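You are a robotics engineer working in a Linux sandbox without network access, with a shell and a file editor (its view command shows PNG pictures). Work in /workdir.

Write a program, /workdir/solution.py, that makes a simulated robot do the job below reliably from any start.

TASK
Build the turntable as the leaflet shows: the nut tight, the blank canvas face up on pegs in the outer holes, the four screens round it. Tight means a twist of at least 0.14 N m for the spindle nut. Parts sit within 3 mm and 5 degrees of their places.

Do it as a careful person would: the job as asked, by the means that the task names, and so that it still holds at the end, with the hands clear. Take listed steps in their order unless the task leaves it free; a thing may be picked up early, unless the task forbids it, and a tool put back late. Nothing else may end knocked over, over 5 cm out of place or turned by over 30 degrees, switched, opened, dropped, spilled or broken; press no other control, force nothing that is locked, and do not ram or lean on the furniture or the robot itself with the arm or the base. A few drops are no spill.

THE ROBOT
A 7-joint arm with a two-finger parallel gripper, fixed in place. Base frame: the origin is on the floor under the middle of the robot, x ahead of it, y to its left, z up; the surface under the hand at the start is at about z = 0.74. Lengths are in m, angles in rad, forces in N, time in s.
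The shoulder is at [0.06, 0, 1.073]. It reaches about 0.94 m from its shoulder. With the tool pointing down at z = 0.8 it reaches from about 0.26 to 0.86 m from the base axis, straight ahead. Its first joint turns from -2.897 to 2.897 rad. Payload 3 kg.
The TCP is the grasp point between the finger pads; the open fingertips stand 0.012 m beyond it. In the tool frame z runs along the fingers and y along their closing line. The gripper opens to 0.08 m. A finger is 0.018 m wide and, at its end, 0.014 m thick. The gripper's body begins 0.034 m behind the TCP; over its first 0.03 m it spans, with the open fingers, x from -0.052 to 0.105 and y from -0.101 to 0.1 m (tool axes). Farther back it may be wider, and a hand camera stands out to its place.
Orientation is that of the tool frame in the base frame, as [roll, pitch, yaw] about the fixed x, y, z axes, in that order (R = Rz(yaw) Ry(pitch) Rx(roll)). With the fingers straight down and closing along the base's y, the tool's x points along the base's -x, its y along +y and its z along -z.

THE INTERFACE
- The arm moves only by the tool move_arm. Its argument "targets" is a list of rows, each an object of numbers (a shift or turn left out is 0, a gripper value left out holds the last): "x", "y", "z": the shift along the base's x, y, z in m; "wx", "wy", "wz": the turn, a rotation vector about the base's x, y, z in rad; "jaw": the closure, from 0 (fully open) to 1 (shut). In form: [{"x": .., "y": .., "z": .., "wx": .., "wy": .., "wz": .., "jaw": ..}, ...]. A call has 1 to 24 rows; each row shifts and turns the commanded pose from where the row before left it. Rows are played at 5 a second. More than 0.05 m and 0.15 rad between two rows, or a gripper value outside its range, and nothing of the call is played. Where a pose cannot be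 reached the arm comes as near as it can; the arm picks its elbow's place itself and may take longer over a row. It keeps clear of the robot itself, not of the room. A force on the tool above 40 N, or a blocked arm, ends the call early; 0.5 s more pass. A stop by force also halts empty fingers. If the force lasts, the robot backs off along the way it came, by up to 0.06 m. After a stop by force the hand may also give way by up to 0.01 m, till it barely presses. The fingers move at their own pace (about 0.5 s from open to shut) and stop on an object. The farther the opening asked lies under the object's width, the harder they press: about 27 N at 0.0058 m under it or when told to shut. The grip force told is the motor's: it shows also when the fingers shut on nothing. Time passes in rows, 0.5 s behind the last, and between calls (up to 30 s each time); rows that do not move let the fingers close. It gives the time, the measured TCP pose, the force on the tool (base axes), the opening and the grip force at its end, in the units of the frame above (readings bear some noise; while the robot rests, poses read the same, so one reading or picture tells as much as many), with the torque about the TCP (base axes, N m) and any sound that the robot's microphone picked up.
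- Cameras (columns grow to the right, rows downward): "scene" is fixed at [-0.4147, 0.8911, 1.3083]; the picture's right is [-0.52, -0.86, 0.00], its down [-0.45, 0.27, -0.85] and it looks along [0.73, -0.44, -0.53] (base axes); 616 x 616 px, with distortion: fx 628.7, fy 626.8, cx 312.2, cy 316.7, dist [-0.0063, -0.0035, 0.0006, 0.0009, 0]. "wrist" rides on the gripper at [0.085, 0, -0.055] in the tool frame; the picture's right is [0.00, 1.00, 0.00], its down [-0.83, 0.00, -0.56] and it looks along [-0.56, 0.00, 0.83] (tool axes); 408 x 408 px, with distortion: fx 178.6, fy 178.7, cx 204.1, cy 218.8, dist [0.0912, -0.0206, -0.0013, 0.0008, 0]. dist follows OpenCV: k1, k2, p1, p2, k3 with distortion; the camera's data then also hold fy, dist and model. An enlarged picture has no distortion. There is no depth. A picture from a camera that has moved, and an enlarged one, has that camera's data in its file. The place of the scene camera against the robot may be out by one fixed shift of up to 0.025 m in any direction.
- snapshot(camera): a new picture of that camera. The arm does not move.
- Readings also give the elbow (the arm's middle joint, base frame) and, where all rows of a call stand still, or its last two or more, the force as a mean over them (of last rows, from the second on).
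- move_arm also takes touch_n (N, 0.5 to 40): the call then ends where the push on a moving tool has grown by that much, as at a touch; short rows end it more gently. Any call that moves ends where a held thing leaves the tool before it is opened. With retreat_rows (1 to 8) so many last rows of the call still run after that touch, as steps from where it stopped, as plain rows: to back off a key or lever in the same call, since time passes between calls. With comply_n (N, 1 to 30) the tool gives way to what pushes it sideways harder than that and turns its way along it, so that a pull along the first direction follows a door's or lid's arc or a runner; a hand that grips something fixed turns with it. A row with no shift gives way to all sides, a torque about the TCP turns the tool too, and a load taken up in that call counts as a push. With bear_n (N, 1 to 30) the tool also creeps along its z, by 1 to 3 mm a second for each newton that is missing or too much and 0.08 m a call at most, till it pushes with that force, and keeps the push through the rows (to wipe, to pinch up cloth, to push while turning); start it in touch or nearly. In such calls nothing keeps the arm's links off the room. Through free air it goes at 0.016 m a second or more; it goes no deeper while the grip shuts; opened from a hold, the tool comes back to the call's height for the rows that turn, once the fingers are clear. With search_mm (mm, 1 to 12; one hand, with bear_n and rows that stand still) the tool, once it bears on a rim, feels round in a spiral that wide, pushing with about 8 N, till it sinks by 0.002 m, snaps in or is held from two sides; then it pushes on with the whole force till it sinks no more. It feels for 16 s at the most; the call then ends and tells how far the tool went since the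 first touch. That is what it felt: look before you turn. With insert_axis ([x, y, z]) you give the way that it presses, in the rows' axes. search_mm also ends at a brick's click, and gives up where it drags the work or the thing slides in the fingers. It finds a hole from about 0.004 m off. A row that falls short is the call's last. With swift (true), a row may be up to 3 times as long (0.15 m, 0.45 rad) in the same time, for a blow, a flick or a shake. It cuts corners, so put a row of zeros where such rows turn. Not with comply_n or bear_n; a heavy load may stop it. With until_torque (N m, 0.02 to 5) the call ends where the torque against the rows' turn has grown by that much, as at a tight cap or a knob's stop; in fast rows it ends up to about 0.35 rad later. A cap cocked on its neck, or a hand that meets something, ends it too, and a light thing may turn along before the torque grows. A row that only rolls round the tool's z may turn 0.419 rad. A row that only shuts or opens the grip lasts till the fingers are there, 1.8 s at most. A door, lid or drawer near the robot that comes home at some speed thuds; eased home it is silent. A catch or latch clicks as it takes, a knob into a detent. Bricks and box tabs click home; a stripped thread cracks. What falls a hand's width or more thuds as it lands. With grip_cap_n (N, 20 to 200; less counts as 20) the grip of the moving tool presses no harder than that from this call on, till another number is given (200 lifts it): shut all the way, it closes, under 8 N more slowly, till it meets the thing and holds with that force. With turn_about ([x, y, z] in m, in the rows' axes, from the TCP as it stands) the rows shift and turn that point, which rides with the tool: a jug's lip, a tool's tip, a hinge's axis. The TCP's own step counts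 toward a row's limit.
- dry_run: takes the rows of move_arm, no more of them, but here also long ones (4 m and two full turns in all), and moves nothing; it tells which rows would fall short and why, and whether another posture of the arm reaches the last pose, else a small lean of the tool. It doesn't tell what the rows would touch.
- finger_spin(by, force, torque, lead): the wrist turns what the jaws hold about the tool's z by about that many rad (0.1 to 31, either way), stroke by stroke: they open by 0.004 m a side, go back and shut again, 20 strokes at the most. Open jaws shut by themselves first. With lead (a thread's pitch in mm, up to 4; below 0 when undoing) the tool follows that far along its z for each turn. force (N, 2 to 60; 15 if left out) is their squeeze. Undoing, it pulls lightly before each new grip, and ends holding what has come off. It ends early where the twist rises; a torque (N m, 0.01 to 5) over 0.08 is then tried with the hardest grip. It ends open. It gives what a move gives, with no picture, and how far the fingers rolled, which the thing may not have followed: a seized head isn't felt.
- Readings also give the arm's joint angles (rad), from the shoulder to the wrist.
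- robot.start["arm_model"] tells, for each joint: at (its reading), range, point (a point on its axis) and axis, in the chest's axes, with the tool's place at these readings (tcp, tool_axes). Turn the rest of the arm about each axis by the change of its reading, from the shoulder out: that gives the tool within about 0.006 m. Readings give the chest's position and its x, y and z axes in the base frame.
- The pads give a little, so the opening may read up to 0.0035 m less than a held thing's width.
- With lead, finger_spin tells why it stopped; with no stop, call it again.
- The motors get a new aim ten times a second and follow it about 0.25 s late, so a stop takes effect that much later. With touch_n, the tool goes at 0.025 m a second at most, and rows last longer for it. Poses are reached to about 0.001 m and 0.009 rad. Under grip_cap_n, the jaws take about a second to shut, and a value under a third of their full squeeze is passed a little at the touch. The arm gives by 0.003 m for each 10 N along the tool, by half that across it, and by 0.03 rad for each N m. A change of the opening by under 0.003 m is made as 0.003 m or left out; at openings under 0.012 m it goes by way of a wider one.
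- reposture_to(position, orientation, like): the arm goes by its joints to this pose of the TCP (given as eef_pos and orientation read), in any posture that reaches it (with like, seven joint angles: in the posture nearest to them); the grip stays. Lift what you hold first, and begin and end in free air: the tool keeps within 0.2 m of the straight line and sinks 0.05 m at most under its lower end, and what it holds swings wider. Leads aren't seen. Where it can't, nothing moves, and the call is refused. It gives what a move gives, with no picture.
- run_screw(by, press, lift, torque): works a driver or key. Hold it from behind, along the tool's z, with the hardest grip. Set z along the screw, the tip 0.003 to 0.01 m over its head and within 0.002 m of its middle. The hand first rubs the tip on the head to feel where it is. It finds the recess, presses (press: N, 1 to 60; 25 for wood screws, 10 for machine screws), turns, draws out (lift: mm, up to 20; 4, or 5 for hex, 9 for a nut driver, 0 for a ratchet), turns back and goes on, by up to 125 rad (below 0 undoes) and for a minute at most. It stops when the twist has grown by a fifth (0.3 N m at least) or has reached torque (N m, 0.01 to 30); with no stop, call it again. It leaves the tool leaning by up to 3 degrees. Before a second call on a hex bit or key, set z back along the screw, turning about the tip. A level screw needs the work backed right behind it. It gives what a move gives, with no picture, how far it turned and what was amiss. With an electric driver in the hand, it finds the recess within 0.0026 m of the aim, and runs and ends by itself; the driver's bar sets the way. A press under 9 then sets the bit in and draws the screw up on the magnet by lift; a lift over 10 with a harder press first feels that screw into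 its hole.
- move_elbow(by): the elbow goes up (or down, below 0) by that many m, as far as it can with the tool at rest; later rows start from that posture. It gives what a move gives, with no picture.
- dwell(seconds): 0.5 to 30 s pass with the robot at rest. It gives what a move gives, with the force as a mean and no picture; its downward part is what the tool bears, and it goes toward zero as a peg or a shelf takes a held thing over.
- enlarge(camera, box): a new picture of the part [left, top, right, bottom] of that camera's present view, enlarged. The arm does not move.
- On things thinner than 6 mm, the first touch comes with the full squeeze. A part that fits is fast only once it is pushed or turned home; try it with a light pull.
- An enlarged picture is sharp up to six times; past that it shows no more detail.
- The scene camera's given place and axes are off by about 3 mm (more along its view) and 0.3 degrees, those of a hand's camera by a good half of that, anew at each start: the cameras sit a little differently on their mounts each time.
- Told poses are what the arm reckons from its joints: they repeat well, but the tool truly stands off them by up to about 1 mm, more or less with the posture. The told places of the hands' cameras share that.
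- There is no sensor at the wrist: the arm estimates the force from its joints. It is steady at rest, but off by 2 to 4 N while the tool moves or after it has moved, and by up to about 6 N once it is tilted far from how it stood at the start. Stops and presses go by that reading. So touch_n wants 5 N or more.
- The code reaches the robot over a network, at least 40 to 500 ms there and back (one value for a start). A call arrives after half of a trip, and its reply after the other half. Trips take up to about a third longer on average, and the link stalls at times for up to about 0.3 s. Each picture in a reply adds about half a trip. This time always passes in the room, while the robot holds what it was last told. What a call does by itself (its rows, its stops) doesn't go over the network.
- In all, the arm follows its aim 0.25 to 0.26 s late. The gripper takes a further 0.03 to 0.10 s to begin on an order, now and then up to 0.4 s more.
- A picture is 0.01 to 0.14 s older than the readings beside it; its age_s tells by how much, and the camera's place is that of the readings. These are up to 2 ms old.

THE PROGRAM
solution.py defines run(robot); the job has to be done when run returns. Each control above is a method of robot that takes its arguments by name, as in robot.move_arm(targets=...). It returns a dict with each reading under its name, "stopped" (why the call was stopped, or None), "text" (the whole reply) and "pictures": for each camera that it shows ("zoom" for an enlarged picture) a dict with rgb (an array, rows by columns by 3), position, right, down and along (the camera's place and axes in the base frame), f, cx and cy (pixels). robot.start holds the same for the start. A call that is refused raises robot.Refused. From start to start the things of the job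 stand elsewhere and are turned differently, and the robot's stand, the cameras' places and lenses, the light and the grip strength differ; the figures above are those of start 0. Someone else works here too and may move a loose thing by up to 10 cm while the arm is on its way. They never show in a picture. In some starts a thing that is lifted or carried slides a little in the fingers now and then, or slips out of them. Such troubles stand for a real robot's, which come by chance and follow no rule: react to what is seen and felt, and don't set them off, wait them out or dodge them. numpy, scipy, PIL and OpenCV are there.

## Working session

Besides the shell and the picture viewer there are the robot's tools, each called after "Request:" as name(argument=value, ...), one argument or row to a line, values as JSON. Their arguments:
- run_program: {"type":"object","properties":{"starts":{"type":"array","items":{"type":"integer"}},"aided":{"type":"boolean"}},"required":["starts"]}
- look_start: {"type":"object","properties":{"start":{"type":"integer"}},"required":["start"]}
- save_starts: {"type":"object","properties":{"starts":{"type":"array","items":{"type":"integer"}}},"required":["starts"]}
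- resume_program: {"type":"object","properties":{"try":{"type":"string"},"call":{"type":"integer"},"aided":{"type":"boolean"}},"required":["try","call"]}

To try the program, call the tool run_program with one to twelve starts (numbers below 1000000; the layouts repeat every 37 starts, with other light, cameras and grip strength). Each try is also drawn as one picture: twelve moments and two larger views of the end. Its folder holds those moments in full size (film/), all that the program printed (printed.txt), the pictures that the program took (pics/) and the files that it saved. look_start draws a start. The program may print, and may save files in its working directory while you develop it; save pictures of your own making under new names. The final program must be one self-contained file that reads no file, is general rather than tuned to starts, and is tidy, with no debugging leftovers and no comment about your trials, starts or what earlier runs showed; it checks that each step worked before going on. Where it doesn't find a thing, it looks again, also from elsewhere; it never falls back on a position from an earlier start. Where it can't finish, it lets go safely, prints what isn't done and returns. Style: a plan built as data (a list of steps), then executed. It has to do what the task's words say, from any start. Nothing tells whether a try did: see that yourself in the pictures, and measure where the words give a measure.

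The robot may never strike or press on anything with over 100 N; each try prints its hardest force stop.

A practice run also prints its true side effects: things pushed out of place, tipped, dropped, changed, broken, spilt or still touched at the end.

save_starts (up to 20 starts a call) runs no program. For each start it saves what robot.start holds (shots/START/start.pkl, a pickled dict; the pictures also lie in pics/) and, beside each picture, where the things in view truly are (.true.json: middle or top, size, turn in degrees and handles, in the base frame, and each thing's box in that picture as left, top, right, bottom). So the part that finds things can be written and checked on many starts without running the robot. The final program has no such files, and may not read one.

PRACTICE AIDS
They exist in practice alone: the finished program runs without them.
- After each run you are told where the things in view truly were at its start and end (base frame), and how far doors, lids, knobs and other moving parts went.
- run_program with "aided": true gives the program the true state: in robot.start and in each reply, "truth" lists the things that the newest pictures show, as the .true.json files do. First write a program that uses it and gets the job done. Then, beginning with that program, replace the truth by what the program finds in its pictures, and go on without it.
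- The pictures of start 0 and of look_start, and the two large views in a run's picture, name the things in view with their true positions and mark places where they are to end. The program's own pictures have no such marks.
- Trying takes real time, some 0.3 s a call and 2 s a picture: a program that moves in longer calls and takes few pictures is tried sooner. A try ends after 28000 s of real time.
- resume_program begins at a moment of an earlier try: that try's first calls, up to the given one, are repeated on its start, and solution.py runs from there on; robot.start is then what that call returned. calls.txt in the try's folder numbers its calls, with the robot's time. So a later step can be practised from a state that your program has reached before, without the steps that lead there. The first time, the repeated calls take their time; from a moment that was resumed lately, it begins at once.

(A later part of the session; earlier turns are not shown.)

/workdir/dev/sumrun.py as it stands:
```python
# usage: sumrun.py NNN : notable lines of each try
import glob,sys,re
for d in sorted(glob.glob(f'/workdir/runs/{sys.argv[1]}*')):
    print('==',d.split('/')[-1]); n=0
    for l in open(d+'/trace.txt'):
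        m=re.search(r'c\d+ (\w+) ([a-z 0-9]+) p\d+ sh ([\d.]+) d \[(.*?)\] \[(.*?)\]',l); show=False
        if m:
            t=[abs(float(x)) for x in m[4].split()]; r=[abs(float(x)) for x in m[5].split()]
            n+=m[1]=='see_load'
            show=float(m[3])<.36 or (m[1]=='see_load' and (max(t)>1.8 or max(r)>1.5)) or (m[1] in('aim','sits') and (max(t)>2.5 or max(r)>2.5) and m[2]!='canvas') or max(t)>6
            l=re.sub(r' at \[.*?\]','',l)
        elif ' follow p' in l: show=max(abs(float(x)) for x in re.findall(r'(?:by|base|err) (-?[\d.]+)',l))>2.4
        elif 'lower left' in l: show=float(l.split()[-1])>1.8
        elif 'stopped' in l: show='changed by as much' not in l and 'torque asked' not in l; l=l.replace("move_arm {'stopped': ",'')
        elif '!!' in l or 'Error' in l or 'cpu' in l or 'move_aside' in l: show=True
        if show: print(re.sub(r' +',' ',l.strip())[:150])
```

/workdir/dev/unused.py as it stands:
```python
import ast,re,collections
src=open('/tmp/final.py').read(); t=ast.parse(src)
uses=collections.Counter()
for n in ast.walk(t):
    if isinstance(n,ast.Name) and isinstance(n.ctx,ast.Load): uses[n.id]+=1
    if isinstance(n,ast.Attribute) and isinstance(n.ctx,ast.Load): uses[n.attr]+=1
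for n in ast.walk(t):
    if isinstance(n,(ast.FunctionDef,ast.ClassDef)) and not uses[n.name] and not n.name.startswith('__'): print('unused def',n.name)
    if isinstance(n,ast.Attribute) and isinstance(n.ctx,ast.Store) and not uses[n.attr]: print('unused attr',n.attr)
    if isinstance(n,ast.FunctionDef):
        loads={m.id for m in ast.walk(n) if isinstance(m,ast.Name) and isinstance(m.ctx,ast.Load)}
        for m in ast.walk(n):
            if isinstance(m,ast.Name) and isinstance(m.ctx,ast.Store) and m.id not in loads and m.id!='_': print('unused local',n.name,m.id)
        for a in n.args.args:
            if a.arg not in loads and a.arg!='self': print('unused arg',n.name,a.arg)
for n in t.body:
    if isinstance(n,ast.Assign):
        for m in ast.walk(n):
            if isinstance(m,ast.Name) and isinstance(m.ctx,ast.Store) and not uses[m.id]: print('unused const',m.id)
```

Request:
run_program(
  starts=[373,374,375,376,377,378,379,380,381,382],
)

```text
start 373: the program ran to its end; ended at 1088 s after 702 calls; force stops 0; side effects: none; picture: runs/062_start373/film.png
truly, at the start (base frame, m): turntable base middle [0.343, 0.47, 0.776], turned -42.0 degrees; slide ring middle [0.467, 0.301, 0.746], turned -106.0 degrees; hub middle [0.543, 0.163, 0.756], turned 49.0 degrees; yellow arm middle [0.622, 0.143, 0.747], turned 42.0 degrees; orange arm middle [0.426, 0.136, 0.747], turned 132.0 degrees; brass collar middle [0.641, 0.039, 0.744], turned -16.0 degrees; canvas peg middle [0.469, 0.276, 0.763], turned 29.0 degrees; canvas peg middle [0.595, 0.336, 0.772], turned -45.0 degrees; canvas peg middle [0.689, 0.345, 0.752], turned -43.0 degrees; canvas peg middle [0.694, 0.371, 0.763], turned -76.0 degrees; blank canvas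 middle [0.144, 0.631, 0.798], turned -45.0 degrees; splash screen middle [-0.008, 0.783, 0.799], turned 45.0 degrees; splash screen middle [0.015, 0.76, 0.799], turned 45.0 degrees; splash screen middle [0.039, 0.736, 0.799], turned 45.0 degrees; splash screen middle [0.06, 0.715, 0.799], turned 45.0 degrees; spindle nut middle [0.805, 0.265, 0.748], turned -147.0 degrees
truly, at the end (base frame, m): turntable base middle [0.343, 0.469, 0.776], turned -42.0 degrees; yellow arm middle [0.343, 0.469, 0.787], turned 49.0 degrees; orange arm middle [0.343, 0.469, 0.787], turned 140.0 degrees; canvas peg middle [0.291, 0.409, 0.804], turned 33.0 degrees; canvas peg middle [0.395, 0.53, 0.804], turned 1.0 degrees; canvas peg middle [0.282, 0.521, 0.804], turned 151.0 degrees; canvas peg middle [0.403, 0.417, 0.804], turned -25.0 degrees; blank canvas middle [0.343, 0.469, 0.822], turned -130.0 degrees; splash screen middle [0.26, 0.377, 0.807], turned 138.0 degrees; splash screen middle [0.435, 0.387, 0.807], turned 48.0 degrees; splash screen middle [0.251, 0.553, 0.807], turned 48.0 degrees; splash screen middle [0.426, 0.561, 0.807], turned -42.0 degrees; leaflet middle [0.579, 0.675, 0.873], turned -53.0 degrees
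yellow arm in the hub: the yellow arm is not where it was

start 374: the program ran to its end; ended at 971 s after 656 calls; force stops 0; side effects: none; picture: runs/062_start374/film.png
truly, at the start (base frame, m): turntable base middle [0.632, 0.078, 0.776], turned -178.0 degrees; slide ring middle [0.488, -0.119, 0.746], turned 9.0 degrees; hub middle [0.563, -0.121, 0.756], turned -101.0 degrees; yellow arm middle [0.516, -0.191, 0.747], turned 4.0 degrees; orange arm middle [0.514, -0.342, 0.747], turned -100.0 degrees; brass collar middle [0.794, -0.357, 0.744], turned -172.0 degrees; canvas peg middle [0.776, -0.17, 0.763], turned 166.0 degrees; canvas peg middle [0.641, -0.124, 0.763], turned 125.0 degrees; canvas peg middle [0.708, -0.237, 0.772], turned -90.0 degrees; canvas peg middle [0.587, -0.309, 0.763], turned 106.0 degrees; blank canvas middle [0.598, 0.345, 0.798], turned -90.0 degrees; splash screen middle [0.598, 0.559, 0.799], turned 0.0 degrees; splash screen middle [0.598, 0.527, 0.799], turned 0.0 degrees; splash screen middle [0.598, 0.493, 0.799], turned 0.0 degrees; splash screen middle [0.598, 0.463, 0.799], turned 0.0 degrees; spindle nut middle [0.596, -0.39, 0.748], turned 152.0 degrees
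truly, at the end (base frame, m): turntable base middle [0.632, 0.078, 0.776], turned -178.0 degrees; yellow arm middle [0.631, 0.078, 0.787], turned 4.0 degrees; orange arm middle [0.631, 0.078, 0.787], turned -87.0 degrees; canvas peg middle [0.635, -0.002, 0.804], turned -131.0 degrees; canvas peg middle [0.551, 0.072, 0.804], turned 158.0 degrees; canvas peg middle [0.627, 0.158, 0.804], turned 4.0 degrees; canvas peg middle [0.711, 0.084, 0.804], turned 125.0 degrees; blank canvas middle [0.631, 0.079, 0.822], turned -175.0 degrees; splash screen middle [0.508, 0.074, 0.807], turned 92.0 degrees; splash screen middle [0.637, -0.046, 0.807], turned 2.0 degrees; splash screen middle [0.627, 0.202, 0.807], turned 2.0 degrees; splash screen middle [0.755, 0.082, 0.807], turned -88.0 degrees; leaflet middle [0.932, 0.19, 0.873], turned -98.0 degrees

start 375: the program ran to its end; ended at 1094 s after 630 calls; force stops 0; side effects: none; picture: runs/062_start375/film.png
truly, at the start (base frame, m): turntable base middle [0.356, 0.426, 0.776], turned -45.0 degrees; slide ring middle [0.565, 0.195, 0.746], turned -70.0 degrees; hub middle [0.482, 0.254, 0.756], turned 135.0 degrees; yellow arm middle [0.797, 0.236, 0.747], turned 105.0 degrees; orange arm middle [0.596, 0.137, 0.747], turned 47.0 degrees; brass collar middle [0.524, 0.137, 0.744], turned 149.0 degrees; canvas peg middle [0.451, 0.589, 0.763], turned -69.0 degrees; canvas peg middle [0.669, 0.366, 0.752], turned -51.0 degrees; canvas peg middle [0.386, 0.17, 0.763], turned -59.0 degrees; canvas peg middle [0.654, -0.003, 0.763], turned 3.0 degrees; blank canvas middle [0.179, 0.596, 0.798], turned -45.0 degrees; splash screen middle [0.028, 0.747, 0.799], turned 45.0 degrees; splash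 screen middle [0.05, 0.725, 0.799], turned 45.0 degrees; splash screen middle [0.074, 0.701, 0.799], turned 45.0 degrees; splash screen middle [0.095, 0.68, 0.799], turned 45.0 degrees; spindle nut middle [0.65, 0.095, 0.748], turned 74.0 degrees
truly, at the end (base frame, m): turntable base middle [0.356, 0.426, 0.776], turned -45.0 degrees; yellow arm middle [0.356, 0.426, 0.787], turned 43.0 degrees; orange arm middle [0.355, 0.426, 0.787], turned 133.0 degrees; canvas peg middle [0.301, 0.485, 0.804], turned 34.0 degrees; canvas peg middle [0.41, 0.367, 0.804], turned 115.0 degrees; canvas peg middle [0.297, 0.372, 0.804], turned -1.0 degrees; canvas peg middle [0.414, 0.481, 0.804], turned -14.0 degrees; blank canvas middle [0.357, 0.425, 0.822], turned -137.0 degrees; splash screen middle [0.268, 0.339, 0.807], turned 135.0 degrees; splash screen middle [0.444, 0.339, 0.807], turned 45.0 degrees; splash screen middle [0.268, 0.514, 0.807], turned 45.0 degrees; splash screen middle [0.443, 0.514, 0.807], turned -45.0 degrees; leaflet middle [0.616, 0.638, 0.873], turned -43.0 degrees

start 376: the program ran to its end; ended at 951 s after 627 calls; force stops 0; side effects: none; picture: runs/062_start376/film.png
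truly, at the start (base frame, m): turntable base middle [0.384, 0.401, 0.776], turned -45.0 degrees; slide ring middle [0.596, 0.456, 0.746], turned 56.0 degrees; hub middle [0.717, 0.016, 0.756], turned -9.0 degrees; yellow arm middle [0.754, 0.405, 0.747], turned 108.0 degrees; orange arm middle [0.655, 0.151, 0.747], turned -129.0 degrees; brass collar middle [0.52, 0.147, 0.744], turned -78.0 degrees; canvas peg middle [0.583, 0.26, 0.763], turned -99.0 degrees; canvas peg middle [0.612, 0.316, 0.763], turned 23.0 degrees; canvas peg middle [0.739, 0.262, 0.772], turned -45.0 degrees; canvas peg middle [0.713, 0.131, 0.763], turned 112.0 degrees; blank canvas middle [0.25, 0.596, 0.798], turned -45.0 degrees; splash screen middle [0.098, 0.747, 0.799], turned 45.0 degrees; splash screen middle [0.121, 0.725, 0.799], turned 45.0 degrees; splash screen middle [0.145, 0.701, 0.799], turned 45.0 degrees; splash screen middle [0.166, 0.68, 0.799], turned 45.0 degrees; spindle nut middle [0.804, 0.071, 0.748], turned 142.0 degrees
truly, at the end (base frame, m): turntable base middle [0.384, 0.401, 0.776], turned -45.0 degrees; slide ring middle [0.384, 0.401, 0.76], turned 91.0 degrees; hub middle [0.384, 0.401, 0.782], turned 45.0 degrees; yellow arm middle [0.384, 0.401, 0.787], turned 136.0 degrees; orange arm middle [0.384, 0.401, 0.787], turned -135.0 degrees; canvas peg middle [0.441, 0.345, 0.804], turned -7.0 degrees; canvas peg middle [0.441, 0.458, 0.804], turned -6.0 degrees; canvas peg middle [0.327, 0.345, 0.804], turned -2.0 degrees; canvas peg middle [0.327, 0.457, 0.804], turned -143.0 degrees; blank canvas middle [0.384, 0.402, 0.822], turned -134.0 degrees; splash screen middle [0.297, 0.313, 0.807], turned 135.0 degrees; splash screen middle [0.471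, 0.489, 0.807], turned 135.0 degrees; splash screen middle [0.473, 0.314, 0.807], turned 45.0 degrees; splash screen middle [0.297, 0.489, 0.807], turned 45.0 degrees; leaflet middle [0.596, 0.718, 0.873], turned -35.0 degrees

start 377: the program ran to its end; ended at 946 s after 618 calls; force stops 0; side effects: none; picture: runs/062_start377/film.png
truly, at the start (base frame, m): turntable base middle [0.361, 0.401, 0.776], turned -44.0 degrees; slide ring middle [0.513, 0.26, 0.746], turned -145.0 degrees; hub middle [0.811, 0.342, 0.756], turned -107.0 degrees; yellow arm middle [0.543, 0.174, 0.747], turned 42.0 degrees; orange arm middle [0.571, 0.126, 0.747], turned 45.0 degrees; brass collar middle [0.737, 0.154, 0.744], turned 122.0 degrees; canvas peg middle [0.622, 0.417, 0.763], turned 10.0 degrees; canvas peg middle [0.728, 0.444, 0.763], turned 28.0 degrees; canvas peg middle [0.561, 0.048, 0.763], turned 26.0 degrees; canvas peg middle [0.612, 0.079, 0.763], turned -95.0 degrees; blank canvas middle [0.179, 0.596, 0.798], turned -45.0 degrees; splash screen middle [0.028, 0.747, 0.799], turned 45.0 degrees; splash screen middle [0.05, 0.725, 0.799], turned 45.0 degrees; splash screen middle [0.074, 0.701, 0.799], turned 45.0 degrees; splash screen middle [0.095, 0.68, 0.799], turned 45.0 degrees; spindle nut middle [0.646, 0.113, 0.748], turned -131.0 degrees
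truly, at the end (base frame, m): turntable base middle [0.361, 0.401, 0.776], turned -44.0 degrees; yellow arm middle [0.362, 0.401, 0.787], turned 134.0 degrees; orange arm middle [0.362, 0.401, 0.787], turned 43.0 degrees; canvas peg middle [0.42, 0.456, 0.804], turned -8.0 degrees; canvas peg middle [0.304, 0.346, 0.804], turned 177.0 degrees; canvas peg middle [0.417, 0.343, 0.804], turned 131.0 degrees; canvas peg middle [0.306, 0.458, 0.804], turned 39.0 degrees; blank canvas middle [0.361, 0.4, 0.822], turned -137.0 degrees; splash screen middle [0.274, 0.312, 0.807], turned -44.0 degrees; splash screen middle [0.447, 0.49, 0.807], turned 136.0 degrees; splash screen middle [0.45, 0.314, 0.807], turned 46.0 degrees; splash screen middle [0.273, 0.488, 0.807], turned 46.0 degrees; leaflet middle [0.538, 0.7, 0.873], turned -53.0 degrees

start 378: the program ran to its end; ended at 1054 s after 668 calls; force stops 0; side effects: none; picture: runs/062_start378/film.png
truly, at the start (base frame, m): turntable base middle [0.336, 0.42, 0.776], turned -43.0 degrees; slide ring middle [0.458, 0.266, 0.746], turned 23.0 degrees; hub middle [0.408, 0.18, 0.756], turned -17.0 degrees; yellow arm middle [0.598, 0.153, 0.747], turned 57.0 degrees; orange arm middle [0.811, 0.243, 0.747], turned 75.0 degrees; brass collar middle [0.533, 0.362, 0.744], turned 66.0 degrees; canvas peg middle [0.626, 0.394, 0.763], turned 62.0 degrees; canvas peg middle [0.711, 0.377, 0.763], turned 113.0 degrees; canvas peg middle [0.697, 0.285, 0.763], turned 36.0 degrees; canvas peg middle [0.572, 0.001, 0.763], turned -149.0 degrees; blank canvas middle [0.179, 0.596, 0.798], turned -45.0 degrees; splash screen middle [0.028, 0.747, 0.799], turned 45.0 degrees; splash screen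 middle [0.05, 0.725, 0.799], turned 45.0 degrees; splash screen middle [0.074, 0.701, 0.799], turned 45.0 degrees; splash screen middle [0.095, 0.68, 0.799], turned 45.0 degrees; spindle nut middle [0.659, 0.06, 0.748], turned -160.0 degrees
truly, at the end (base frame, m): turntable base middle [0.336, 0.42, 0.776], turned -43.0 degrees; yellow arm middle [0.337, 0.42, 0.787], turned 48.0 degrees; orange arm middle [0.337, 0.419, 0.787], turned 138.0 degrees; canvas peg middle [0.39, 0.479, 0.804], turned 65.0 degrees; canvas peg middle [0.283, 0.361, 0.804], turned 100.0 degrees; canvas peg middle [0.277, 0.474, 0.804], turned 84.0 degrees; canvas peg middle [0.395, 0.365, 0.804], turned -115.0 degrees; blank canvas middle [0.337, 0.419, 0.822], turned -132.0 degrees; splash screen middle [0.251, 0.33, 0.807], turned 137.0 degrees; splash screen middle [0.427, 0.335, 0.807], turned 47.0 degrees; splash screen middle [0.421, 0.51, 0.807], turned -43.0 degrees; splash screen middle [0.246, 0.505, 0.807], turned 47.0 degrees; leaflet middle [0.589, 0.693, 0.873], turned -38.0 degrees
hub on the ring: the hub is not where it was

start 379: the program ran to its end; ended at 1095 s after 753 calls; force stops 0; side effects: none; picture: runs/062_start379/film.png
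truly, at the start (base frame, m): turntable base middle [0.538, 0.147, 0.776], turned 88.0 degrees; slide ring middle [0.342, -0.089, 0.746], turned -84.0 degrees; hub middle [0.467, -0.089, 0.756], turned -20.0 degrees; yellow arm middle [0.783, -0.288, 0.747], turned 157.0 degrees; orange arm middle [0.437, -0.2, 0.747], turned -5.0 degrees; brass collar middle [0.341, 0.0, 0.744], turned -174.0 degrees; canvas peg middle [0.347, 0.113, 0.763], turned 13.0 degrees; canvas peg middle [0.717, -0.166, 0.763], turned -111.0 degrees; canvas peg middle [0.608, -0.187, 0.772], turned -90.0 degrees; canvas peg middle [0.449, -0.27, 0.763], turned 154.0 degrees; blank canvas middle [0.498, 0.395, 0.798], turned -90.0 degrees; splash screen middle [0.498, 0.609, 0.799], turned 0.0 degrees; splash screen middle [0.498, 0.577, 0.799], turned 0.0 degrees; splash screen middle [0.498, 0.543, 0.799], turned 0.0 degrees; splash screen middle [0.498, 0.513, 0.799], turned 0.0 degrees; spindle nut middle [0.38, -0.331, 0.748], turned 1.0 degrees
truly, at the end (base frame, m): turntable base middle [0.538, 0.146, 0.776], turned 88.0 degrees; yellow arm middle [0.538, 0.146, 0.787], turned 177.0 degrees; orange arm middle [0.538, 0.146, 0.787], turned 87.0 degrees; canvas peg middle [0.458, 0.15, 0.804], turned 25.0 degrees; canvas peg middle [0.542, 0.226, 0.804], turned -9.0 degrees; canvas peg middle [0.618, 0.143, 0.804], turned -93.0 degrees; canvas peg middle [0.534, 0.066, 0.804], turned -163.0 degrees; blank canvas middle [0.538, 0.147, 0.822], turned 178.0 degrees; splash screen middle [0.414, 0.152, 0.807], turned -92.0 degrees; splash screen middle [0.662, 0.141, 0.807], turned 88.0 degrees; splash screen middle [0.534, 0.022, 0.807], turned -2.0 degrees; splash screen middle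 [0.542, 0.27, 0.807], turned -2.0 degrees; leaflet middle [0.858, 0.134, 0.873], turned -84.0 degrees
peg 1 in an outer hole: the peg 1 is not where it was
screen 2 in its slots: the screen 2 has left the fingers

start 380: the program ran to its end; ended at 1060 s after 649 calls; force stops 0; side effects: none; picture: runs/062_start380/film.png
truly, at the start (base frame, m): turntable base middle [0.351, 0.509, 0.776], turned -46.0 degrees; slide ring middle [0.324, 0.249, 0.746], turned 34.0 degrees; hub middle [0.49, 0.321, 0.756], turned 161.0 degrees; yellow arm middle [0.503, 0.216, 0.747], turned 41.0 degrees; orange arm middle [0.699, 0.115, 0.747], turned 23.0 degrees; brass collar middle [0.526, 0.034, 0.744], turned -67.0 degrees; canvas peg middle [0.216, 0.355, 0.763], turned 62.0 degrees; canvas peg middle [0.638, 0.417, 0.763], turned -20.0 degrees; canvas peg middle [0.727, 0.444, 0.763], turned -134.0 degrees; canvas peg middle [0.72, 0.306, 0.763], turned 19.0 degrees; blank canvas middle [0.144, 0.631, 0.798], turned -45.0 degrees; splash screen middle [-0.008, 0.783, 0.799], turned 45.0 degrees; splash screen middle [0.015, 0.76, 0.799], turned 45.0 degrees; splash screen middle [0.039, 0.736, 0.799], turned 45.0 degrees; splash screen middle [0.06, 0.715, 0.799], turned 45.0 degrees; spindle nut middle [0.75, 0.354, 0.748], turned 146.0 degrees
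truly, at the end (base frame, m): turntable base middle [0.351, 0.509, 0.776], turned -46.0 degrees; yellow arm middle [0.351, 0.509, 0.787], turned 45.0 degrees; orange arm middle [0.35, 0.509, 0.787], turned 135.0 degrees; canvas peg middle [0.294, 0.453, 0.804], turned 33.0 degrees; canvas peg middle [0.406, 0.452, 0.804], turned 25.0 degrees; canvas peg middle [0.294, 0.566, 0.804], turned -30.0 degrees; canvas peg middle [0.407, 0.566, 0.804], turned 34.0 degrees; blank canvas middle [0.351, 0.509, 0.822], turned -134.0 degrees; splash screen middle [0.261, 0.424, 0.807], turned 134.0 degrees; splash screen middle [0.44, 0.595, 0.807], turned 134.0 degrees; splash screen middle [0.438, 0.42, 0.807], turned 44.0 degrees; splash screen middle [0.267, 0.599, 0.807], turned 44.0 degrees; leaflet middle [0.602, 0.67, 0.873], turned -49.0 degrees
collar on the cross: the collar is not where it was

start 381: the program ran to its end; ended at 938 s after 607 calls; force stops 0; side effects: none; picture: runs/062_start381/film.png
truly, at the start (base frame, m): turntable base middle [0.274, 0.495, 0.776], turned -42.0 degrees; slide ring middle [0.367, 0.21, 0.746], turned 57.0 degrees; hub middle [0.439, 0.278, 0.756], turned 134.0 degrees; yellow arm middle [0.744, 0.391, 0.747], turned 143.0 degrees; orange arm middle [0.531, 0.105, 0.747], turned -44.0 degrees; brass collar middle [0.39, 0.348, 0.744], turned -92.0 degrees; canvas peg middle [0.32, 0.26, 0.763], turned -83.0 degrees; canvas peg middle [0.559, 0.371, 0.772], turned -45.0 degrees; canvas peg middle [0.574, 0.257, 0.763], turned 180.0 degrees; canvas peg middle [0.707, 0.337, 0.763], turned -27.0 degrees; blank canvas middle [0.108, 0.667, 0.798], turned -45.0 degrees; splash screen middle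 [-0.043, 0.818, 0.799], turned 45.0 degrees; splash screen middle [-0.02, 0.795, 0.799], turned 45.0 degrees; splash screen middle [0.004, 0.771, 0.799], turned 45.0 degrees; splash screen middle [0.025, 0.75, 0.799], turned 45.0 degrees; spindle nut middle [0.588, 0.126, 0.748], turned -22.0 degrees
truly, at the end (base frame, m): turntable base middle [0.274, 0.495, 0.776], turned -42.0 degrees; yellow arm middle [0.274, 0.495, 0.787], turned -131.0 degrees; orange arm middle [0.274, 0.495, 0.787], turned 139.0 degrees; canvas peg middle [0.221, 0.436, 0.804], turned -19.0 degrees; canvas peg middle [0.334, 0.443, 0.804], turned 92.0 degrees; canvas peg middle [0.327, 0.556, 0.804], turned -176.0 degrees; canvas peg middle [0.214, 0.548, 0.804], turned 37.0 degrees; blank canvas middle [0.275, 0.495, 0.822], turned -130.0 degrees; splash screen middle [0.191, 0.403, 0.807], turned 138.0 degrees; splash screen middle [0.357, 0.587, 0.807], turned 138.0 degrees; splash screen middle [0.183, 0.579, 0.807], turned 48.0 degrees; splash screen middle [0.366, 0.412, 0.807], turned 48.0 degrees; leaflet middle [0.524, 0.745, 0.873], turned -51.0 degrees

start 382: the program ran to its end; ended at 913 s after 629 calls; force stops 0; side effects: none; picture: runs/062_start382/film.png
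truly, at the start (base frame, m): turntable base middle [0.285, 0.497, 0.776], turned -45.0 degrees; slide ring middle [0.415, 0.358, 0.746], turned 98.0 degrees; hub middle [0.602, 0.475, 0.756], turned 121.0 degrees; yellow arm middle [0.448, 0.253, 0.747], turned 55.0 degrees; orange arm middle [0.511, 0.197, 0.747], turned 43.0 degrees; brass collar middle [0.52, 0.08, 0.744], turned -22.0 degrees; canvas peg middle [0.526, 0.501, 0.763], turned 134.0 degrees; canvas peg middle [0.559, 0.371, 0.772], turned -45.0 degrees; canvas peg middle [0.715, 0.447, 0.763], turned -65.0 degrees; canvas peg middle [0.566, 0.12, 0.763], turned 163.0 degrees; blank canvas middle [0.108, 0.667, 0.798], turned -45.0 degrees; splash screen middle [-0.043, 0.818, 0.799], turned 45.0 degrees; splash screen middle [-0.02, 0.795, 0.799], turned 45.0 degrees; splash screen middle [0.004, 0.771, 0.799], turned 45.0 degrees; splash screen middle [0.025, 0.75, 0.799], turned 45.0 degrees; spindle nut middle [0.665, 0.143, 0.748], turned -73.0 degrees
truly, at the end (base frame, m): turntable base middle [0.285, 0.497, 0.776], turned -45.0 degrees; yellow arm middle [0.285, 0.498, 0.787], turned 45.0 degrees; orange arm middle [0.285, 0.498, 0.787], turned 135.0 degrees; canvas peg middle [0.341, 0.441, 0.804], turned 135.0 degrees; canvas peg middle [0.341, 0.555, 0.804], turned 0.0 degrees; canvas peg middle [0.228, 0.554, 0.804], turned -95.0 degrees; canvas peg middle [0.228, 0.441, 0.804], turned 147.0 degrees; blank canvas middle [0.285, 0.498, 0.822], turned -134.0 degrees; splash screen middle [0.198, 0.409, 0.807], turned 135.0 degrees; splash screen middle [0.373, 0.41, 0.807], turned 45.0 degrees; splash screen middle [0.198, 0.586, 0.807], turned 45.0 degrees; splash screen middle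 [0.372, 0.585, 0.807], turned 135.0 degrees; leaflet middle [0.413, 0.749, 0.873], turned -46.0 degrees
```

```bash
cd /workdir && python dev/sumrun.py 062; grep -h -A1 "lower left" runs/062*/trace.txt | grep "see_load nut" | cut -c1-150
```

```text
== 062_start373
94.5 c74 see_load slide ring p38 sh 0.72 d [-0.5 -0.1 0. ] [ 0. 2.2 -0. ]
157.1 c121 sight yellow arm p52 sh 0.24 d [-1. -0. 0.] [-0. 0. 0.5]
157.1 c121 sight yellow arm p52 sh 0.20 d [-1.1 1. 0. ] [ 0. -0. -2.1]
157.1 c121 !! take the yellow arm is not where it was
291.2 c223 lower left 17.1
294.1 c224 'stopped in row 3: it sank and bears again, or is held from t', 'the tool went since the first touch': [-0.0006, 0.0006, -0.0166]} tcp [0.3
706.2 c414 see_load peg 4 p152 sh 0.85 d [ 2.9 -0. 3.4] [-0.1 -3.8 0.2]
793.9 c474 see_load canvas p165 sh 0.86 d [-2.3 0.2 -2.9] [-0. 1.9 -0.1]
1085.8 c702 cpu 165.189780099 rss 313
== 062_start374
183.7 c150 lower left 23.4
186.7 c151 'stopped in row 3: it sank and bears again, or is held from t', 'the tool went since the first touch': [0.0002, -0.0002, -0.0223]} tcp [0.5
248.9 c204 lower left 7.1
253.3 c205 'stopped in row 3: it sank and bears again, or is held from t', 'the tool went since the first touch': [-0.0011, -0.0008, -0.0068]} tcp [0.
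702.7 c437 see_load canvas p133 sh 0.78 d [-1.7 0.2 -1.9] [-0.1 1.1 -0.1]
728.2 c459 follow p141 by 0.5 off base 2.6 err 0.0
797.1 c511 sight rack p151 sh 0.32 d [ 1. -1.2 1.8] [-0. -0. -0.2]
969.5 c654 sits screen 2 p193 sh 0.71 d [ 0.2 -2.7 0.2] [-1.7 0.2 0.4]
969.5 c656 cpu 145.570195895 rss 380
== 062_start375
274.3 c189 lower left 6.0
287.5 c190 'stopped in row 3: it sank and bears again, or is held from t', 'the tool went since the first touch': [-0.0011, -0.0008, -0.0008]} tcp [0.
556.5 c278 sight peg 3 p91 sh 0.17 d [0.2 0. 0. ] [0. 0. 1.5]
789.9 c415 see_load canvas p126 sh 0.84 d [-4.5 0.2 -3.5] [-0.1 2.9 -0.1]
1090.9 c630 cpu 142.020771875 rss 342
== 062_start376
107.3 c90 sight hub p42 sh 0.16 d [-0.4 -0.2 0.3] [0. 0. 0.8]
153.9 c125 check_neighbours peg 4 p50 sh 0.18 d [ 0.2 -0.1 0. ] [ 0. -0. -0.]
222.7 c184 lower left 7.1
228.3 c185 'stopped in row 3: it sank and bears again, or is held from t', 'the tool went since the first touch': [-0.0011, -0.0002, -0.0074]} tcp [0.
260.9 c213 aim spindle p73 sh 0.26 d [0. 0.1 0. ] [-0. 0. -0.]
686.9 c410 see_load canvas p129 sh 0.89 d [-6. -0. -1.9] [-0.1 3.2 -0. ]
949.4 c624 sits screen 1 p188 sh 0.78 d [ 2.8 -0.9 0.6] [-0.9 -0.4 0.1]
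949.4 c624 sits screen 1 p188 sh 0.78 d [ 2.8 -0.9 0.6] [-0.9 -0.4 0. ]
949.4 c627 cpu 141.599317156 rss 330
== 062_start377
217.5 c177 lower left 16.5
229.9 c178 'stopped in row 3: it sank and bears again, or is held from t', 'the tool went since the first touch': [0.0003, -0.0005, -0.0002]} tcp [0.3
489.5 c269 follow p96 by -2.0 off base -2.5 err 0.0
538.0 c296 follow p104 by -0.5 off base -2.7 err 0.0
672.5 c392 see_load canvas p128 sh 0.80 d [-3.6 0.1 -3.4] [-0.1 2.5 -0.1]
768.9 c470 sight rack p146 sh 0.30 d [-0.1 -0.3 0.9] [0. 0. 0.3]
944.7 c615 sits screen 1 p187 sh 0.60 d [ 2.6 -0.8 0.6] [-0.4 -0.3 -0.2]
944.7 c615 sits screen 1 p187 sh 0.60 d [ 2.9 -1. 0.5] [-0.6 -0.6 -0.3]
944.7 c618 cpu 139.52776241799998 rss 344
== 062_start378
109.2 c89 sight hub p43 sh 0.11 d [-0.4 -0.3 0.2] [ 0. 0. -0.4]
109.2 c89 sight hub p43 sh 0.11 d [-1.4 0.4 0. ] [ 0. 0. -2.3]
109.2 c89 !! take the hub is not where it was
249.0 c189 lower left 23.2
261.0 c190 'stopped in row 3: it sank and bears again, or is held from t', 'the tool went since the first touch': [-0.0002, 0.0, -0.0003]} tcp [0.3076
304.0 c225 lower left 7.2
308.0 c226 'stopped in row 3: it sank and bears again, or is held from t', 'the tool went since the first touch': [0.0009, -0.0006, -0.0074]} tcp [0.3
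380.3 c285 lower left 1.9
768.8 c444 see_load canvas p159 sh 0.85 d [-2.6 0.2 -3.3] [-0.1 2.1 -0.1]
1052.0 c668 cpu 182.440520836 rss 369
== 062_start379
76.5 c63 see_load slide ring p35 sh 0.70 d [ 2.3 -0. -0.5] [ 0.2 1. -0.1]
167.4 c134 see_load yellow arm p54 sh 0.79 d [ 0.2 -0. 0.2] [-0.1 2.2 0. ]
178.5 c144 lower left 23.4
185.6 c145 'stopped in row 3: it sank and bears again, or is held from t', 'the tool went since the first touch': [-0.0009, -0.0001, -0.0001]} tcp [0.
316.8 c257 lower left 1.9
497.6 c275 sight peg 1 p93 sh 0.03 d [-0.1 0.1 -0. ] [ 0. -0. 0.]
497.6 c275 sight peg 1 p93 sh 0.04 d [-0.5 2.4 -0. ] [ 0. -0. -0.]
497.6 c275 !! take the peg 1 is not where it was
765.8 c467 see_load canvas p160 sh 0.88 d [-4.6 0.2 -4.7] [-0.1 3.2 -0.1]
863.0 c546 sight rack p178 sh 0.32 d [-0.1 0.1 1. ] [ 0. -0. -0.1]
914.9 c591 'stopped in row 5: the held thing left the tool; the commande'} tcp [0.5448 0.5432 0.8709] F [0.9, 0.1, -1.1] w 0.0
914.9 c591 !! take the screen 2 has left the fingers
967.9 c648 see_load screen 2 p221 sh 0.83 d [-3.6 0. -0.6] [-0.1 -1.2 -0. ]
1093.6 c753 cpu 200.455213069 rss 397
== 062_start380
261.3 c189 sight collar p68 sh 0.05 d [ 0.1 -0.2 -0. ] [0. 0. 0.]
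261.3 c189 sight collar p68 sh 0.06 d [ 2.1 -0.7 0. ] [-0. -0. 0.]
261.3 c189 !! take the collar is not where it was
777.4 c436 see_load canvas p157 sh 0.85 d [-2.4 0.1 -3.3] [ 0. 1.5 -0.1]
886.6 c516 see_load screen 1 p177 sh 0.77 d [ 1.4 -0.1 -2.6] [-0. -0.7 0. ]
904.4 c530 lower left 2.7
928.3 c550 see_load screen 2 p187 sh 0.78 d [ 1.2 -0.1 -3.1] [-0.2 -1.2 0. ]
952.9 c567 lower left 3.3
975.1 c585 see_load screen 3 p197 sh 0.78 d [ 1. -0.1 -2.6] [-0.2 -1.1 0. ]
996.6 c599 lower left 2.8
1057.9 c646 sits screen 1 p216 sh 0.70 d [ 3.7 -0.9 0.3] [-0.8 -0.3 0.2]
1057.9 c646 sits screen 1 p216 sh 0.70 d [ 3.7 -0.7 0.3] [-0.7 -0.4 0.1]
1057.9 c649 cpu 170.90986555700002 rss 344
== 062_start381
678.4 c394 see_load canvas p128 sh 0.90 d [-6.1 0.2 -3. ] [-0. 2.9 -0.1]
936.9 c607 cpu 154.71884699600002 rss 385
== 062_start382
664.4 c414 see_load canvas p127 sh 0.83 d [-2.8 0.2 0.2] [-0. 1.5 -0.1]
912.7 c629 cpu 142.764613035 rss 359
 379.7 c290 see_load nut p116 sh 0.57 d [ 0.1 -0.   0. ] [ 0. -0.  0.] at [0.3435 0.4692 0.8122] 
 335.2 c273 see_load nut p89 sh 0.50 d [0.1 0.  0.1] [ 0.2 -0.  -0. ] at [0.632  0.0779 0.8126] 
 384.3 c261 see_load nut p85 sh 0.56 d [ 0.1 -0.   0. ] [-0. -0.  0.] at [0.3557 0.4258 0.8121] 
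 301.0 c247 see_load nut p85 sh 0.54 d [ 1.5  0.  -0.8] [ 0.2 -0.6  0. ] at [0.3827 0.4    0.8127] 
 304.1 c241 see_load nut p85 sh 0.51 d [0.1 0.1 0.1] [-0.2 -0.   0. ] at [0.3606 0.4003 0.8122] 
 380.3 c286 see_load nut p116 sh 0.64 d [1.3 0.1 0.1] [-0.1 -0.4  0. ] at [0.3353 0.4196 0.8127] 
 316.8 c258 see_load nut p85 sh 0.58 d [-0.6  0.   0.7] [-0.2 -1.1 -0. ] at [0.5386 0.1463 0.8121] 
 380.6 c282 see_load nut p114 sh 0.57 d [ 0.5 -0.1 -0.6] [-0.2 -0.3 -0. ] at [0.3501 0.5087 0.8123] 
 290.2 c238 see_load nut p85 sh 0.55 d [ 0.3  0.  -0.1] [ 0.  -0.7 -0. ] at [0.2743 0.4952 0.8121] 
 280.1 c249 see_load nut p85 sh 0.53 d [ 0.1 -0.   0.1] [-0. -0.  0.] at [0.2857 0.4965 0.8123] 
```

```bash
cd /workdir && ls runs/062_start380 runs/062_start380/film | head -40; sed -n 60,146p src/b_shapes.py
```

```text
runs/062_start380:
calls.txt
fault.txt
film
film.png
log.pkl
pics
printed.txt
solution.py
trace.txt

runs/062_start380/film:
00_0s.png
01_22s.png
02_85s.png
03_109s.png
04_153s.png
05_192s.png
06_268s.png
07_345s.png
08_599s.png
09_738s.png
10_957s.png
11_1060s.png

    @staticmethod
    def _fill(a, b, c, pitch):
        steps = [np.linspace(0, 1, 2 + int(np.linalg.norm(end - a) / pitch)) for end in (b, c)]
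        s = grid(*steps)
        return a + s[s.sum(1) < 1.001] @ [b - a, c - a]

    def hides(self, points, eye, shrink=0.2 * MM):
        """Which of the points lie behind or inside the shape, seen from eye (shape's frame)."""
        hidden = np.zeros(len(points), bool)
        rays = eye - points
        for planes, (middle, radius) in zip(self.planes, self.balls):
            near = np.flatnonzero(~hidden & (np.linalg.norm(np.cross(unit(rays), middle - points), axis=1) < radius))
            height = points[near] @ planes[:, :3].T + planes[:, 3] + shrink
            rate = rays[near] @ planes[:, :3].T + 1e-12
            reach = -height / rate
            enter = np.where(rate < 0, reach, 0).max(1, initial=0)
            leave = np.where(rate > 0, reach, 1).min(1, initial=1)
            hidden[near] = enter < leave
        return hidden


def finger(side):
    """The pad, tip and shank of a shut finger as the camera sees them, in the tool's frame."""
    pad, tip = box((-8.8, 8.8), (0.05, 9.5), (-5.7, 9.45)), box((-8.8, 8.8), (9.5, 14.45), (-5.7, 9.5))
    shank = np.r_[box((-9, 9), (8, 15.5), (-5.7,)), box((-10.5, 10.5), (15, 26.5), (-23, -36))]
    return [solid * (1, side, 1) for solid in (pad, tip, shank)]


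def post():
    """A corner post of the base: its core and the flared walls of its two slots."""
    walls = [np.r_[box((106.2, 118.2), (back, slot), (14, 59.3)), box((106.2, 118.2), (back, mouth), (64,))]
             for back, slot, mouth in ((118.2, 122.25, 120.4), (130.15, 126.1, 128.05))]
    return [box((118.3, 129.9), (118.3, 129.9), (14, 63.8)), *walls, *[wall[:, [1, 0, 2]] for wall in walls]]


def lug():
    foot = [(12.5, 12.5), (26, 12.5), (12.5, 26), (20.3, 20.3)]
    top = [(14.5, 14.5), (25, 14.5), (14.5, 25), (20.3, 20.3)]
    return np.array([(*p, z) for ring, z in ((foot, 14), (foot, 28), (top, 32)) for p in ring]) * MM


def bar(notch):
    """An arm of the cross, with the heights between which its middle is solid."""
    halves = [box(ends, (-11.9, 11.9), (0, 14)) for ends in ((-97, -12.5), (12.5, 97))]
    holes = [rim(4.35, 14, (x, 0)) for x in (-80, -55, 55, 80)]
    return Shape(*halves, box((-12.5, 12.5), (-11.9, 11.9), notch), marks=[*holes, rim(6.55, notch[1])])


def leaflet():
    """The leaning board, with the frames of its pictures."""
    frames = [((-203, 0), (7, 273)), ((-101.5, 101.5), (7, 273)), ((-203, 203), (96, 185)),
              ((121, 190), (10, 80)), ((137, 174), (27, 64))]
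    return Shape(np.r_[box((-211, 211), (0, 145), (0,)), box((-211, 211), (142.2,), (267.5,))], pitch=9 * MM,
                 marks=[carry(turn(x=62 * DEG), box(x, y, (0, 0.02))) for x, y in frames])


def pinched_canvas(thickness):
    """The canvas gets thinner in a grip, and is seen edge-on: only its corners tell where it is."""
    return Shape(box((-75, 75), (-75, 75), 8.5 + np.array([-0.5, 0.5]) * thickness / MM),
                 telling=lambda points: (np.abs(points[:, :2]) > 65 * MM).all(1))


FINGERS = {side: Shape(*finger(side)) for side in (-1, 1)}
PALM = Shape(box((-32, 32), (-102, 102), (-125, -34)), pitch=20 * MM)
SPINDLE = Shape(lathe((6, 14), (6, 61.5), (5.1, 64)), lathe((4, 64), (4, 69.5), (3, 72)))
POSTS = Shape(*all_round(*post()))
BASE = Shape(box((-140, 140), (-140, 140), (1, 13)), *all_round(*post()))
RING = Shape(lathe((20.9, 0), (20.9, 12)), marks=[rim(7.6, 12)])
HUB = Shape(lathe((28.9, 0), (28.9, 14)), *all_round(lug()), marks=[rim(6.4, 14)])
YELLOW, ORANGE = bar((0, 7)), bar((7, 14))
COLLAR = Shape(lathe((13.8, 0), (13.8, 9)), marks=[rim(7.5, 9)])
NUT = Shape(lathe((14.5, 4.6), (14.5, 14.2)), lathe((8, 0), (8, 4.6)), marks=[rim(4.15, 15)])
PEG = Shape(lathe((11.95, -9.9), (11.95, 10)), lathe((2.55, -23), (4.05, -19.5), (4.05, -9.9)),
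            lathe((4, 10), (4, 14.4), (1.25, 24.2)))
PEG_BODY = Shape(lathe((11.95, -9.9), (11.95, 10)))
CANVAS_THICK = 17 * MM
CANVAS = Shape(box((-75, 75), (-75, 75), (0, 17)))
SCREEN = Shape(np.r_[box((-116, 116), (-1.575, 1.575), (0,)), box((-112.7, 112.7), (-1.575, 1.575), (105,))])
HOLDER = Shape(box((-111, 111), (-21, 21), (0, 4)), box((-97, 97), (-12, 12), (4, 22)))
HOLDER_HOLES = grid((-81, -27, 27, 81), (0,), (22,)) * MM
STAND = Shape(box((-65, 65), (-35, 35), (-50, 0)), pitch=6 * MM)
RACK_SLOTS = [shift(y=y * MM) for y in (-48, -16, 16, 48)]
FULL_RACK = Shape(*[carry(slot, SCREEN.corners) for slot in RACK_SLOTS], pitch=6 * MM)
RACK = Shape(*[carry(slot, box((-60, 60), wall, (0, 30))) for slot in RACK_SLOTS for wall in ((-8, -2), (2, 8))],
             box((-73.6, 73.6), (-62, 62), (-6, 0)), pitch=6 * MM)
LEAFLET = leaflet()
```

View /workdir/runs/062_start380/film.png

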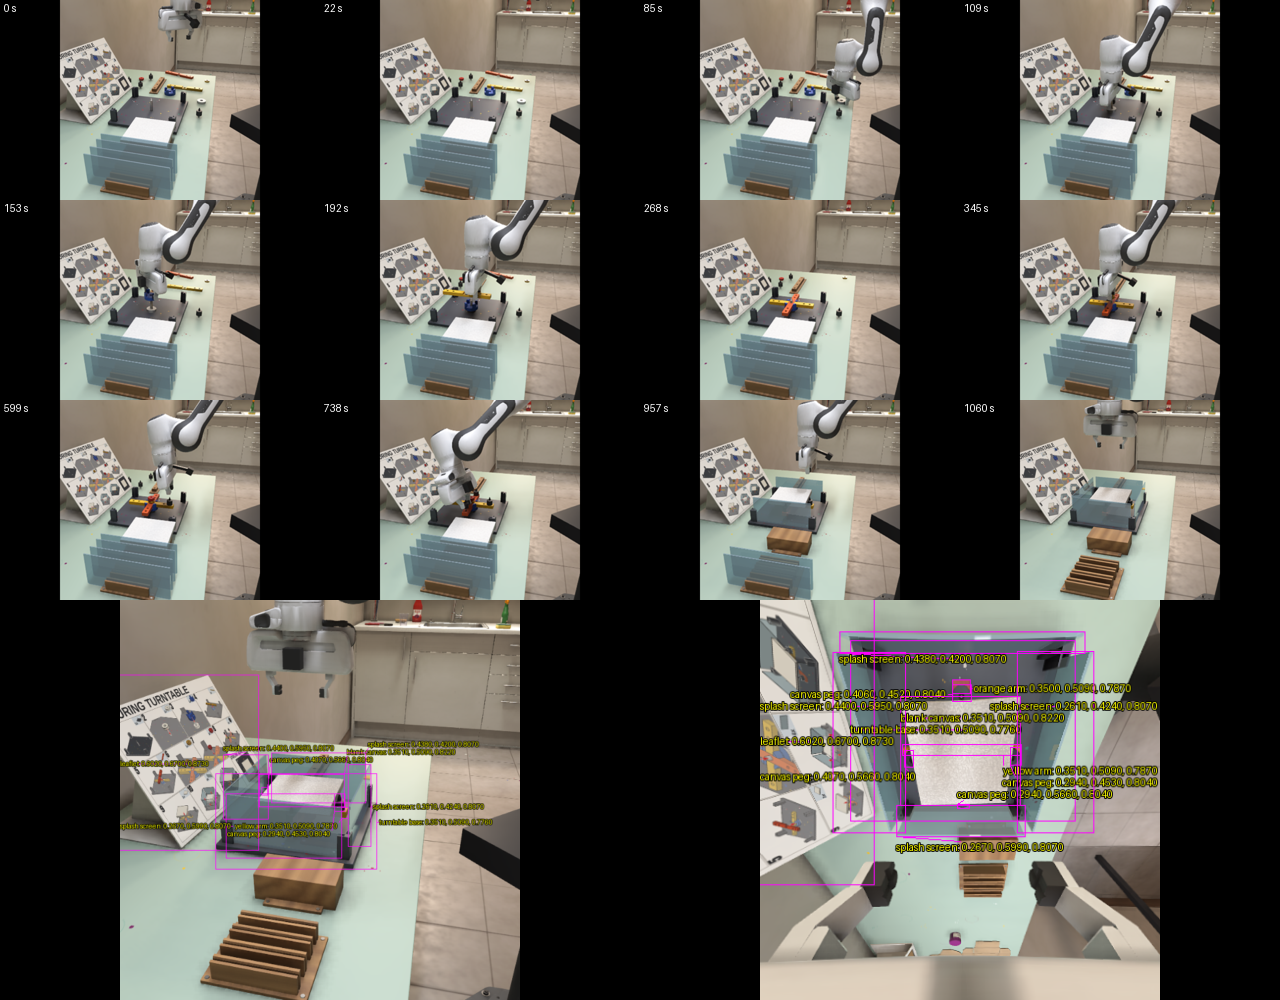

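```bash
cd /workdir && cat src/[a-y]_*.py src/z_run.py > solution.py && cp solution.py /tmp/final.py && python -m py_compile solution.py && python dev/unused.py; wc -l solution.py; awk 'length>120' solution.py | wc -l; grep -n -i "open(\|pickle\|truth\|trial run\|debug\|TODO\|print(\|start [0-9]\|#" solution.py; cat src/a_head.py; sed -n 1,60p src/b_shapes.py
```

```text
unused def run
2154 solution.py
0
22:# ---------------------------------------------------------------- poses (4 x 4 matrices)
94:# ---------------------------------------------------------------- shapes (sizes in mm)
240:# ---------------------------------------------------------------- pictures and fits
431:# ---------------------------------------------------------------- finding things
433:# Ranges of purpleness, warmth and brightness (logarithms), all counted from the table's.
806:# ---------------------------------------------------------------- the arm
1006:# ---------------------------------------------------------------- planning
1008:# Boxes round the hand in the tool's frame, mirrored in y; those of a finger count from its pad.
1225:# ---------------------------------------------------------------- looking, taking and putting
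1627:# ---------------------------------------------------------------- the turntable
1890:# ---------------------------------------------------------------- the canvas
2048:# ---------------------------------------------------------------- the screens
2150:                print(f"{title}: {trouble}")
2153:            print("Not done: " + "; ".join(title for title, _, _ in PLAN[index:]))
"""Builds the pouring turntable from its loose parts, guided by the wrist camera."""
import contextlib
import itertools
from dataclasses import dataclass, replace

import cv2
import numpy as np
from numpy.linalg import inv
from scipy.spatial import ConvexHull, cKDTree
from scipy.spatial.transform import Rotation

MM = 0.001
DEG = np.pi / 180
TABLE = 0.74
UP = np.array([0.0, 0.0, 1.0])


class Trouble(Exception):
    """A step did not have the effect that it should have."""


# ---------------------------------------------------------------- poses (4 x 4 matrices)

def shift(x=0.0, y=0.0, z=0.0):
    T = np.eye(4)
    T[:3, 3] = x, y, z
    return T


def turn(x=0.0, y=0.0, z=0.0):
    T = np.eye(4)
    T[:3, :3] = cv2.Rodrigues(np.array([x, y, z], float))[0]
    return T


def from_axes(x, y, z, origin):
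    T = shift(*origin)
    T[:3, :3] = Rotation.from_matrix(np.transpose([x, y, z])).as_matrix()
    return T


def twist(six):
    return shift(*six[:3]) @ turn(*six[3:])


def untwist(T):
    return np.r_[T[:3, 3], Rotation.from_matrix(T[:3, :3]).as_rotvec()]


def carry(T, points):
    return np.asarray(points) @ T[:3, :3].T + T[:3, 3]


def at(T):
    return T[:3, 3].copy()


def moved_to(T, point):
    out = T.copy()
    out[:3, 3] = point
    return out


def beneath(T, rest):
    """The pose rest, moved on its level to lie right under T."""
    return moved_to(rest, (T[0, 3], T[1, 3], rest[2, 3]))


def yaw_of(T):
    return np.arctan2(T[1, 0], T[0, 0])


def flat(x, y, z, yaw=0.0):
    return shift(x, y, z) @ turn(z=yaw)


def wrap(angle, period=2 * np.pi):
    return (angle + period / 2) % period - period / 2


def unit(v):
    return v / np.maximum(np.linalg.norm(v, axis=-1, keepdims=True), 1e-12)


def grid(*axes):
    return np.stack(np.meshgrid(*axes, indexing="ij"), -1).reshape(-1, len(axes))


def pointing_down(point, heading, lean=0.0):
    """The tool with its camera looking along heading; lean swings the fingers that way."""
    return flat(*point, heading) @ turn(y=np.pi - lean)


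# ---------------------------------------------------------------- shapes (sizes in mm)

def box(x, y, z):
    return grid(x, y, z) * MM


def lathe(*profile, centre=(0, 0), sides=36):
    """A convex solid of revolution from (radius, height) pairs."""
    a = np.arange(sides) * 2 * np.pi / sides
    return np.array([(centre[0] + r * c, centre[1] + r * s, z)
                     for r, z in profile for c, s in zip(np.cos(a), np.sin(a))]) * MM


def rim(radius, z, centre=(0, 0)):
    """The mouth of a hole, as a disc without thickness."""
    return lathe((radius, z - 0.01), (radius, z + 0.01), centre=centre)


def all_round(*solids):
    return [carry(turn(z=k * np.pi / 2), s) for k in range(4) for s in solids]


class Shape:
    """A union of convex solids, with points along its edges and over its skin.

    marks add edges without a body; telling picks the edge points that are worth looking for.
    """

    def __init__(self, *solids, marks=(), pitch=3 * MM, telling=lambda points: slice(None)):
        self.planes, self.balls, edges, skin = [], [], [], []
        for n, corners in enumerate([*solids, *marks]):
            hull = ConvexHull(corners)
            edges += self._edges(hull, pitch / 3)
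            if n < len(solids):
                self.planes.append(np.unique(hull.equations.round(6), axis=0))
                middle = (corners.min(0) + corners.max(0)) / 2
                self.balls.append((middle, np.linalg.norm(corners - middle, axis=1).max()))
                skin += [self._fill(*corners[face], max(pitch, hull.area ** 0.5 / 40)) for face in hull.simplices]
        self.solids, self.corners = solids, np.concatenate(solids)
        self.radius = np.linalg.norm(self.corners[:, :2], axis=1).max()
        edges = np.concatenate(edges, 1)
        self.points, self.runs, self.faces_a, self.faces_b = edges[:, telling(edges[0])]
        self.sharp = (self.faces_a * self.faces_b).sum(1) < np.cos(25 * DEG)
        skin = np.concatenate([self.points[self.sharp], *skin])
        self.skin = skin[np.unique(np.round(skin / pitch * 1.2), axis=0, return_index=True)[1]]

    @staticmethod
    def _edges(hull, pitch):
        found, normals = [], hull.equations[:, :3]
        for face, (corners, others) in enumerate(zip(hull.simplices, hull.neighbors)):
            for k, other in enumerate(others):
                if other > face and normals[face] @ normals[other] < 0.9999:
                    a, b = hull.points[np.delete(corners, k)]
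                    count = int(np.ceil(np.linalg.norm(b - a) / pitch - 0.05))
                    points = a + np.outer((np.arange(count) + 0.5) / max(count, 1), b - a)
                    found.append(np.stack(np.broadcast_arrays(points, unit(b - a), normals[face], normals[other])))
        return found
```

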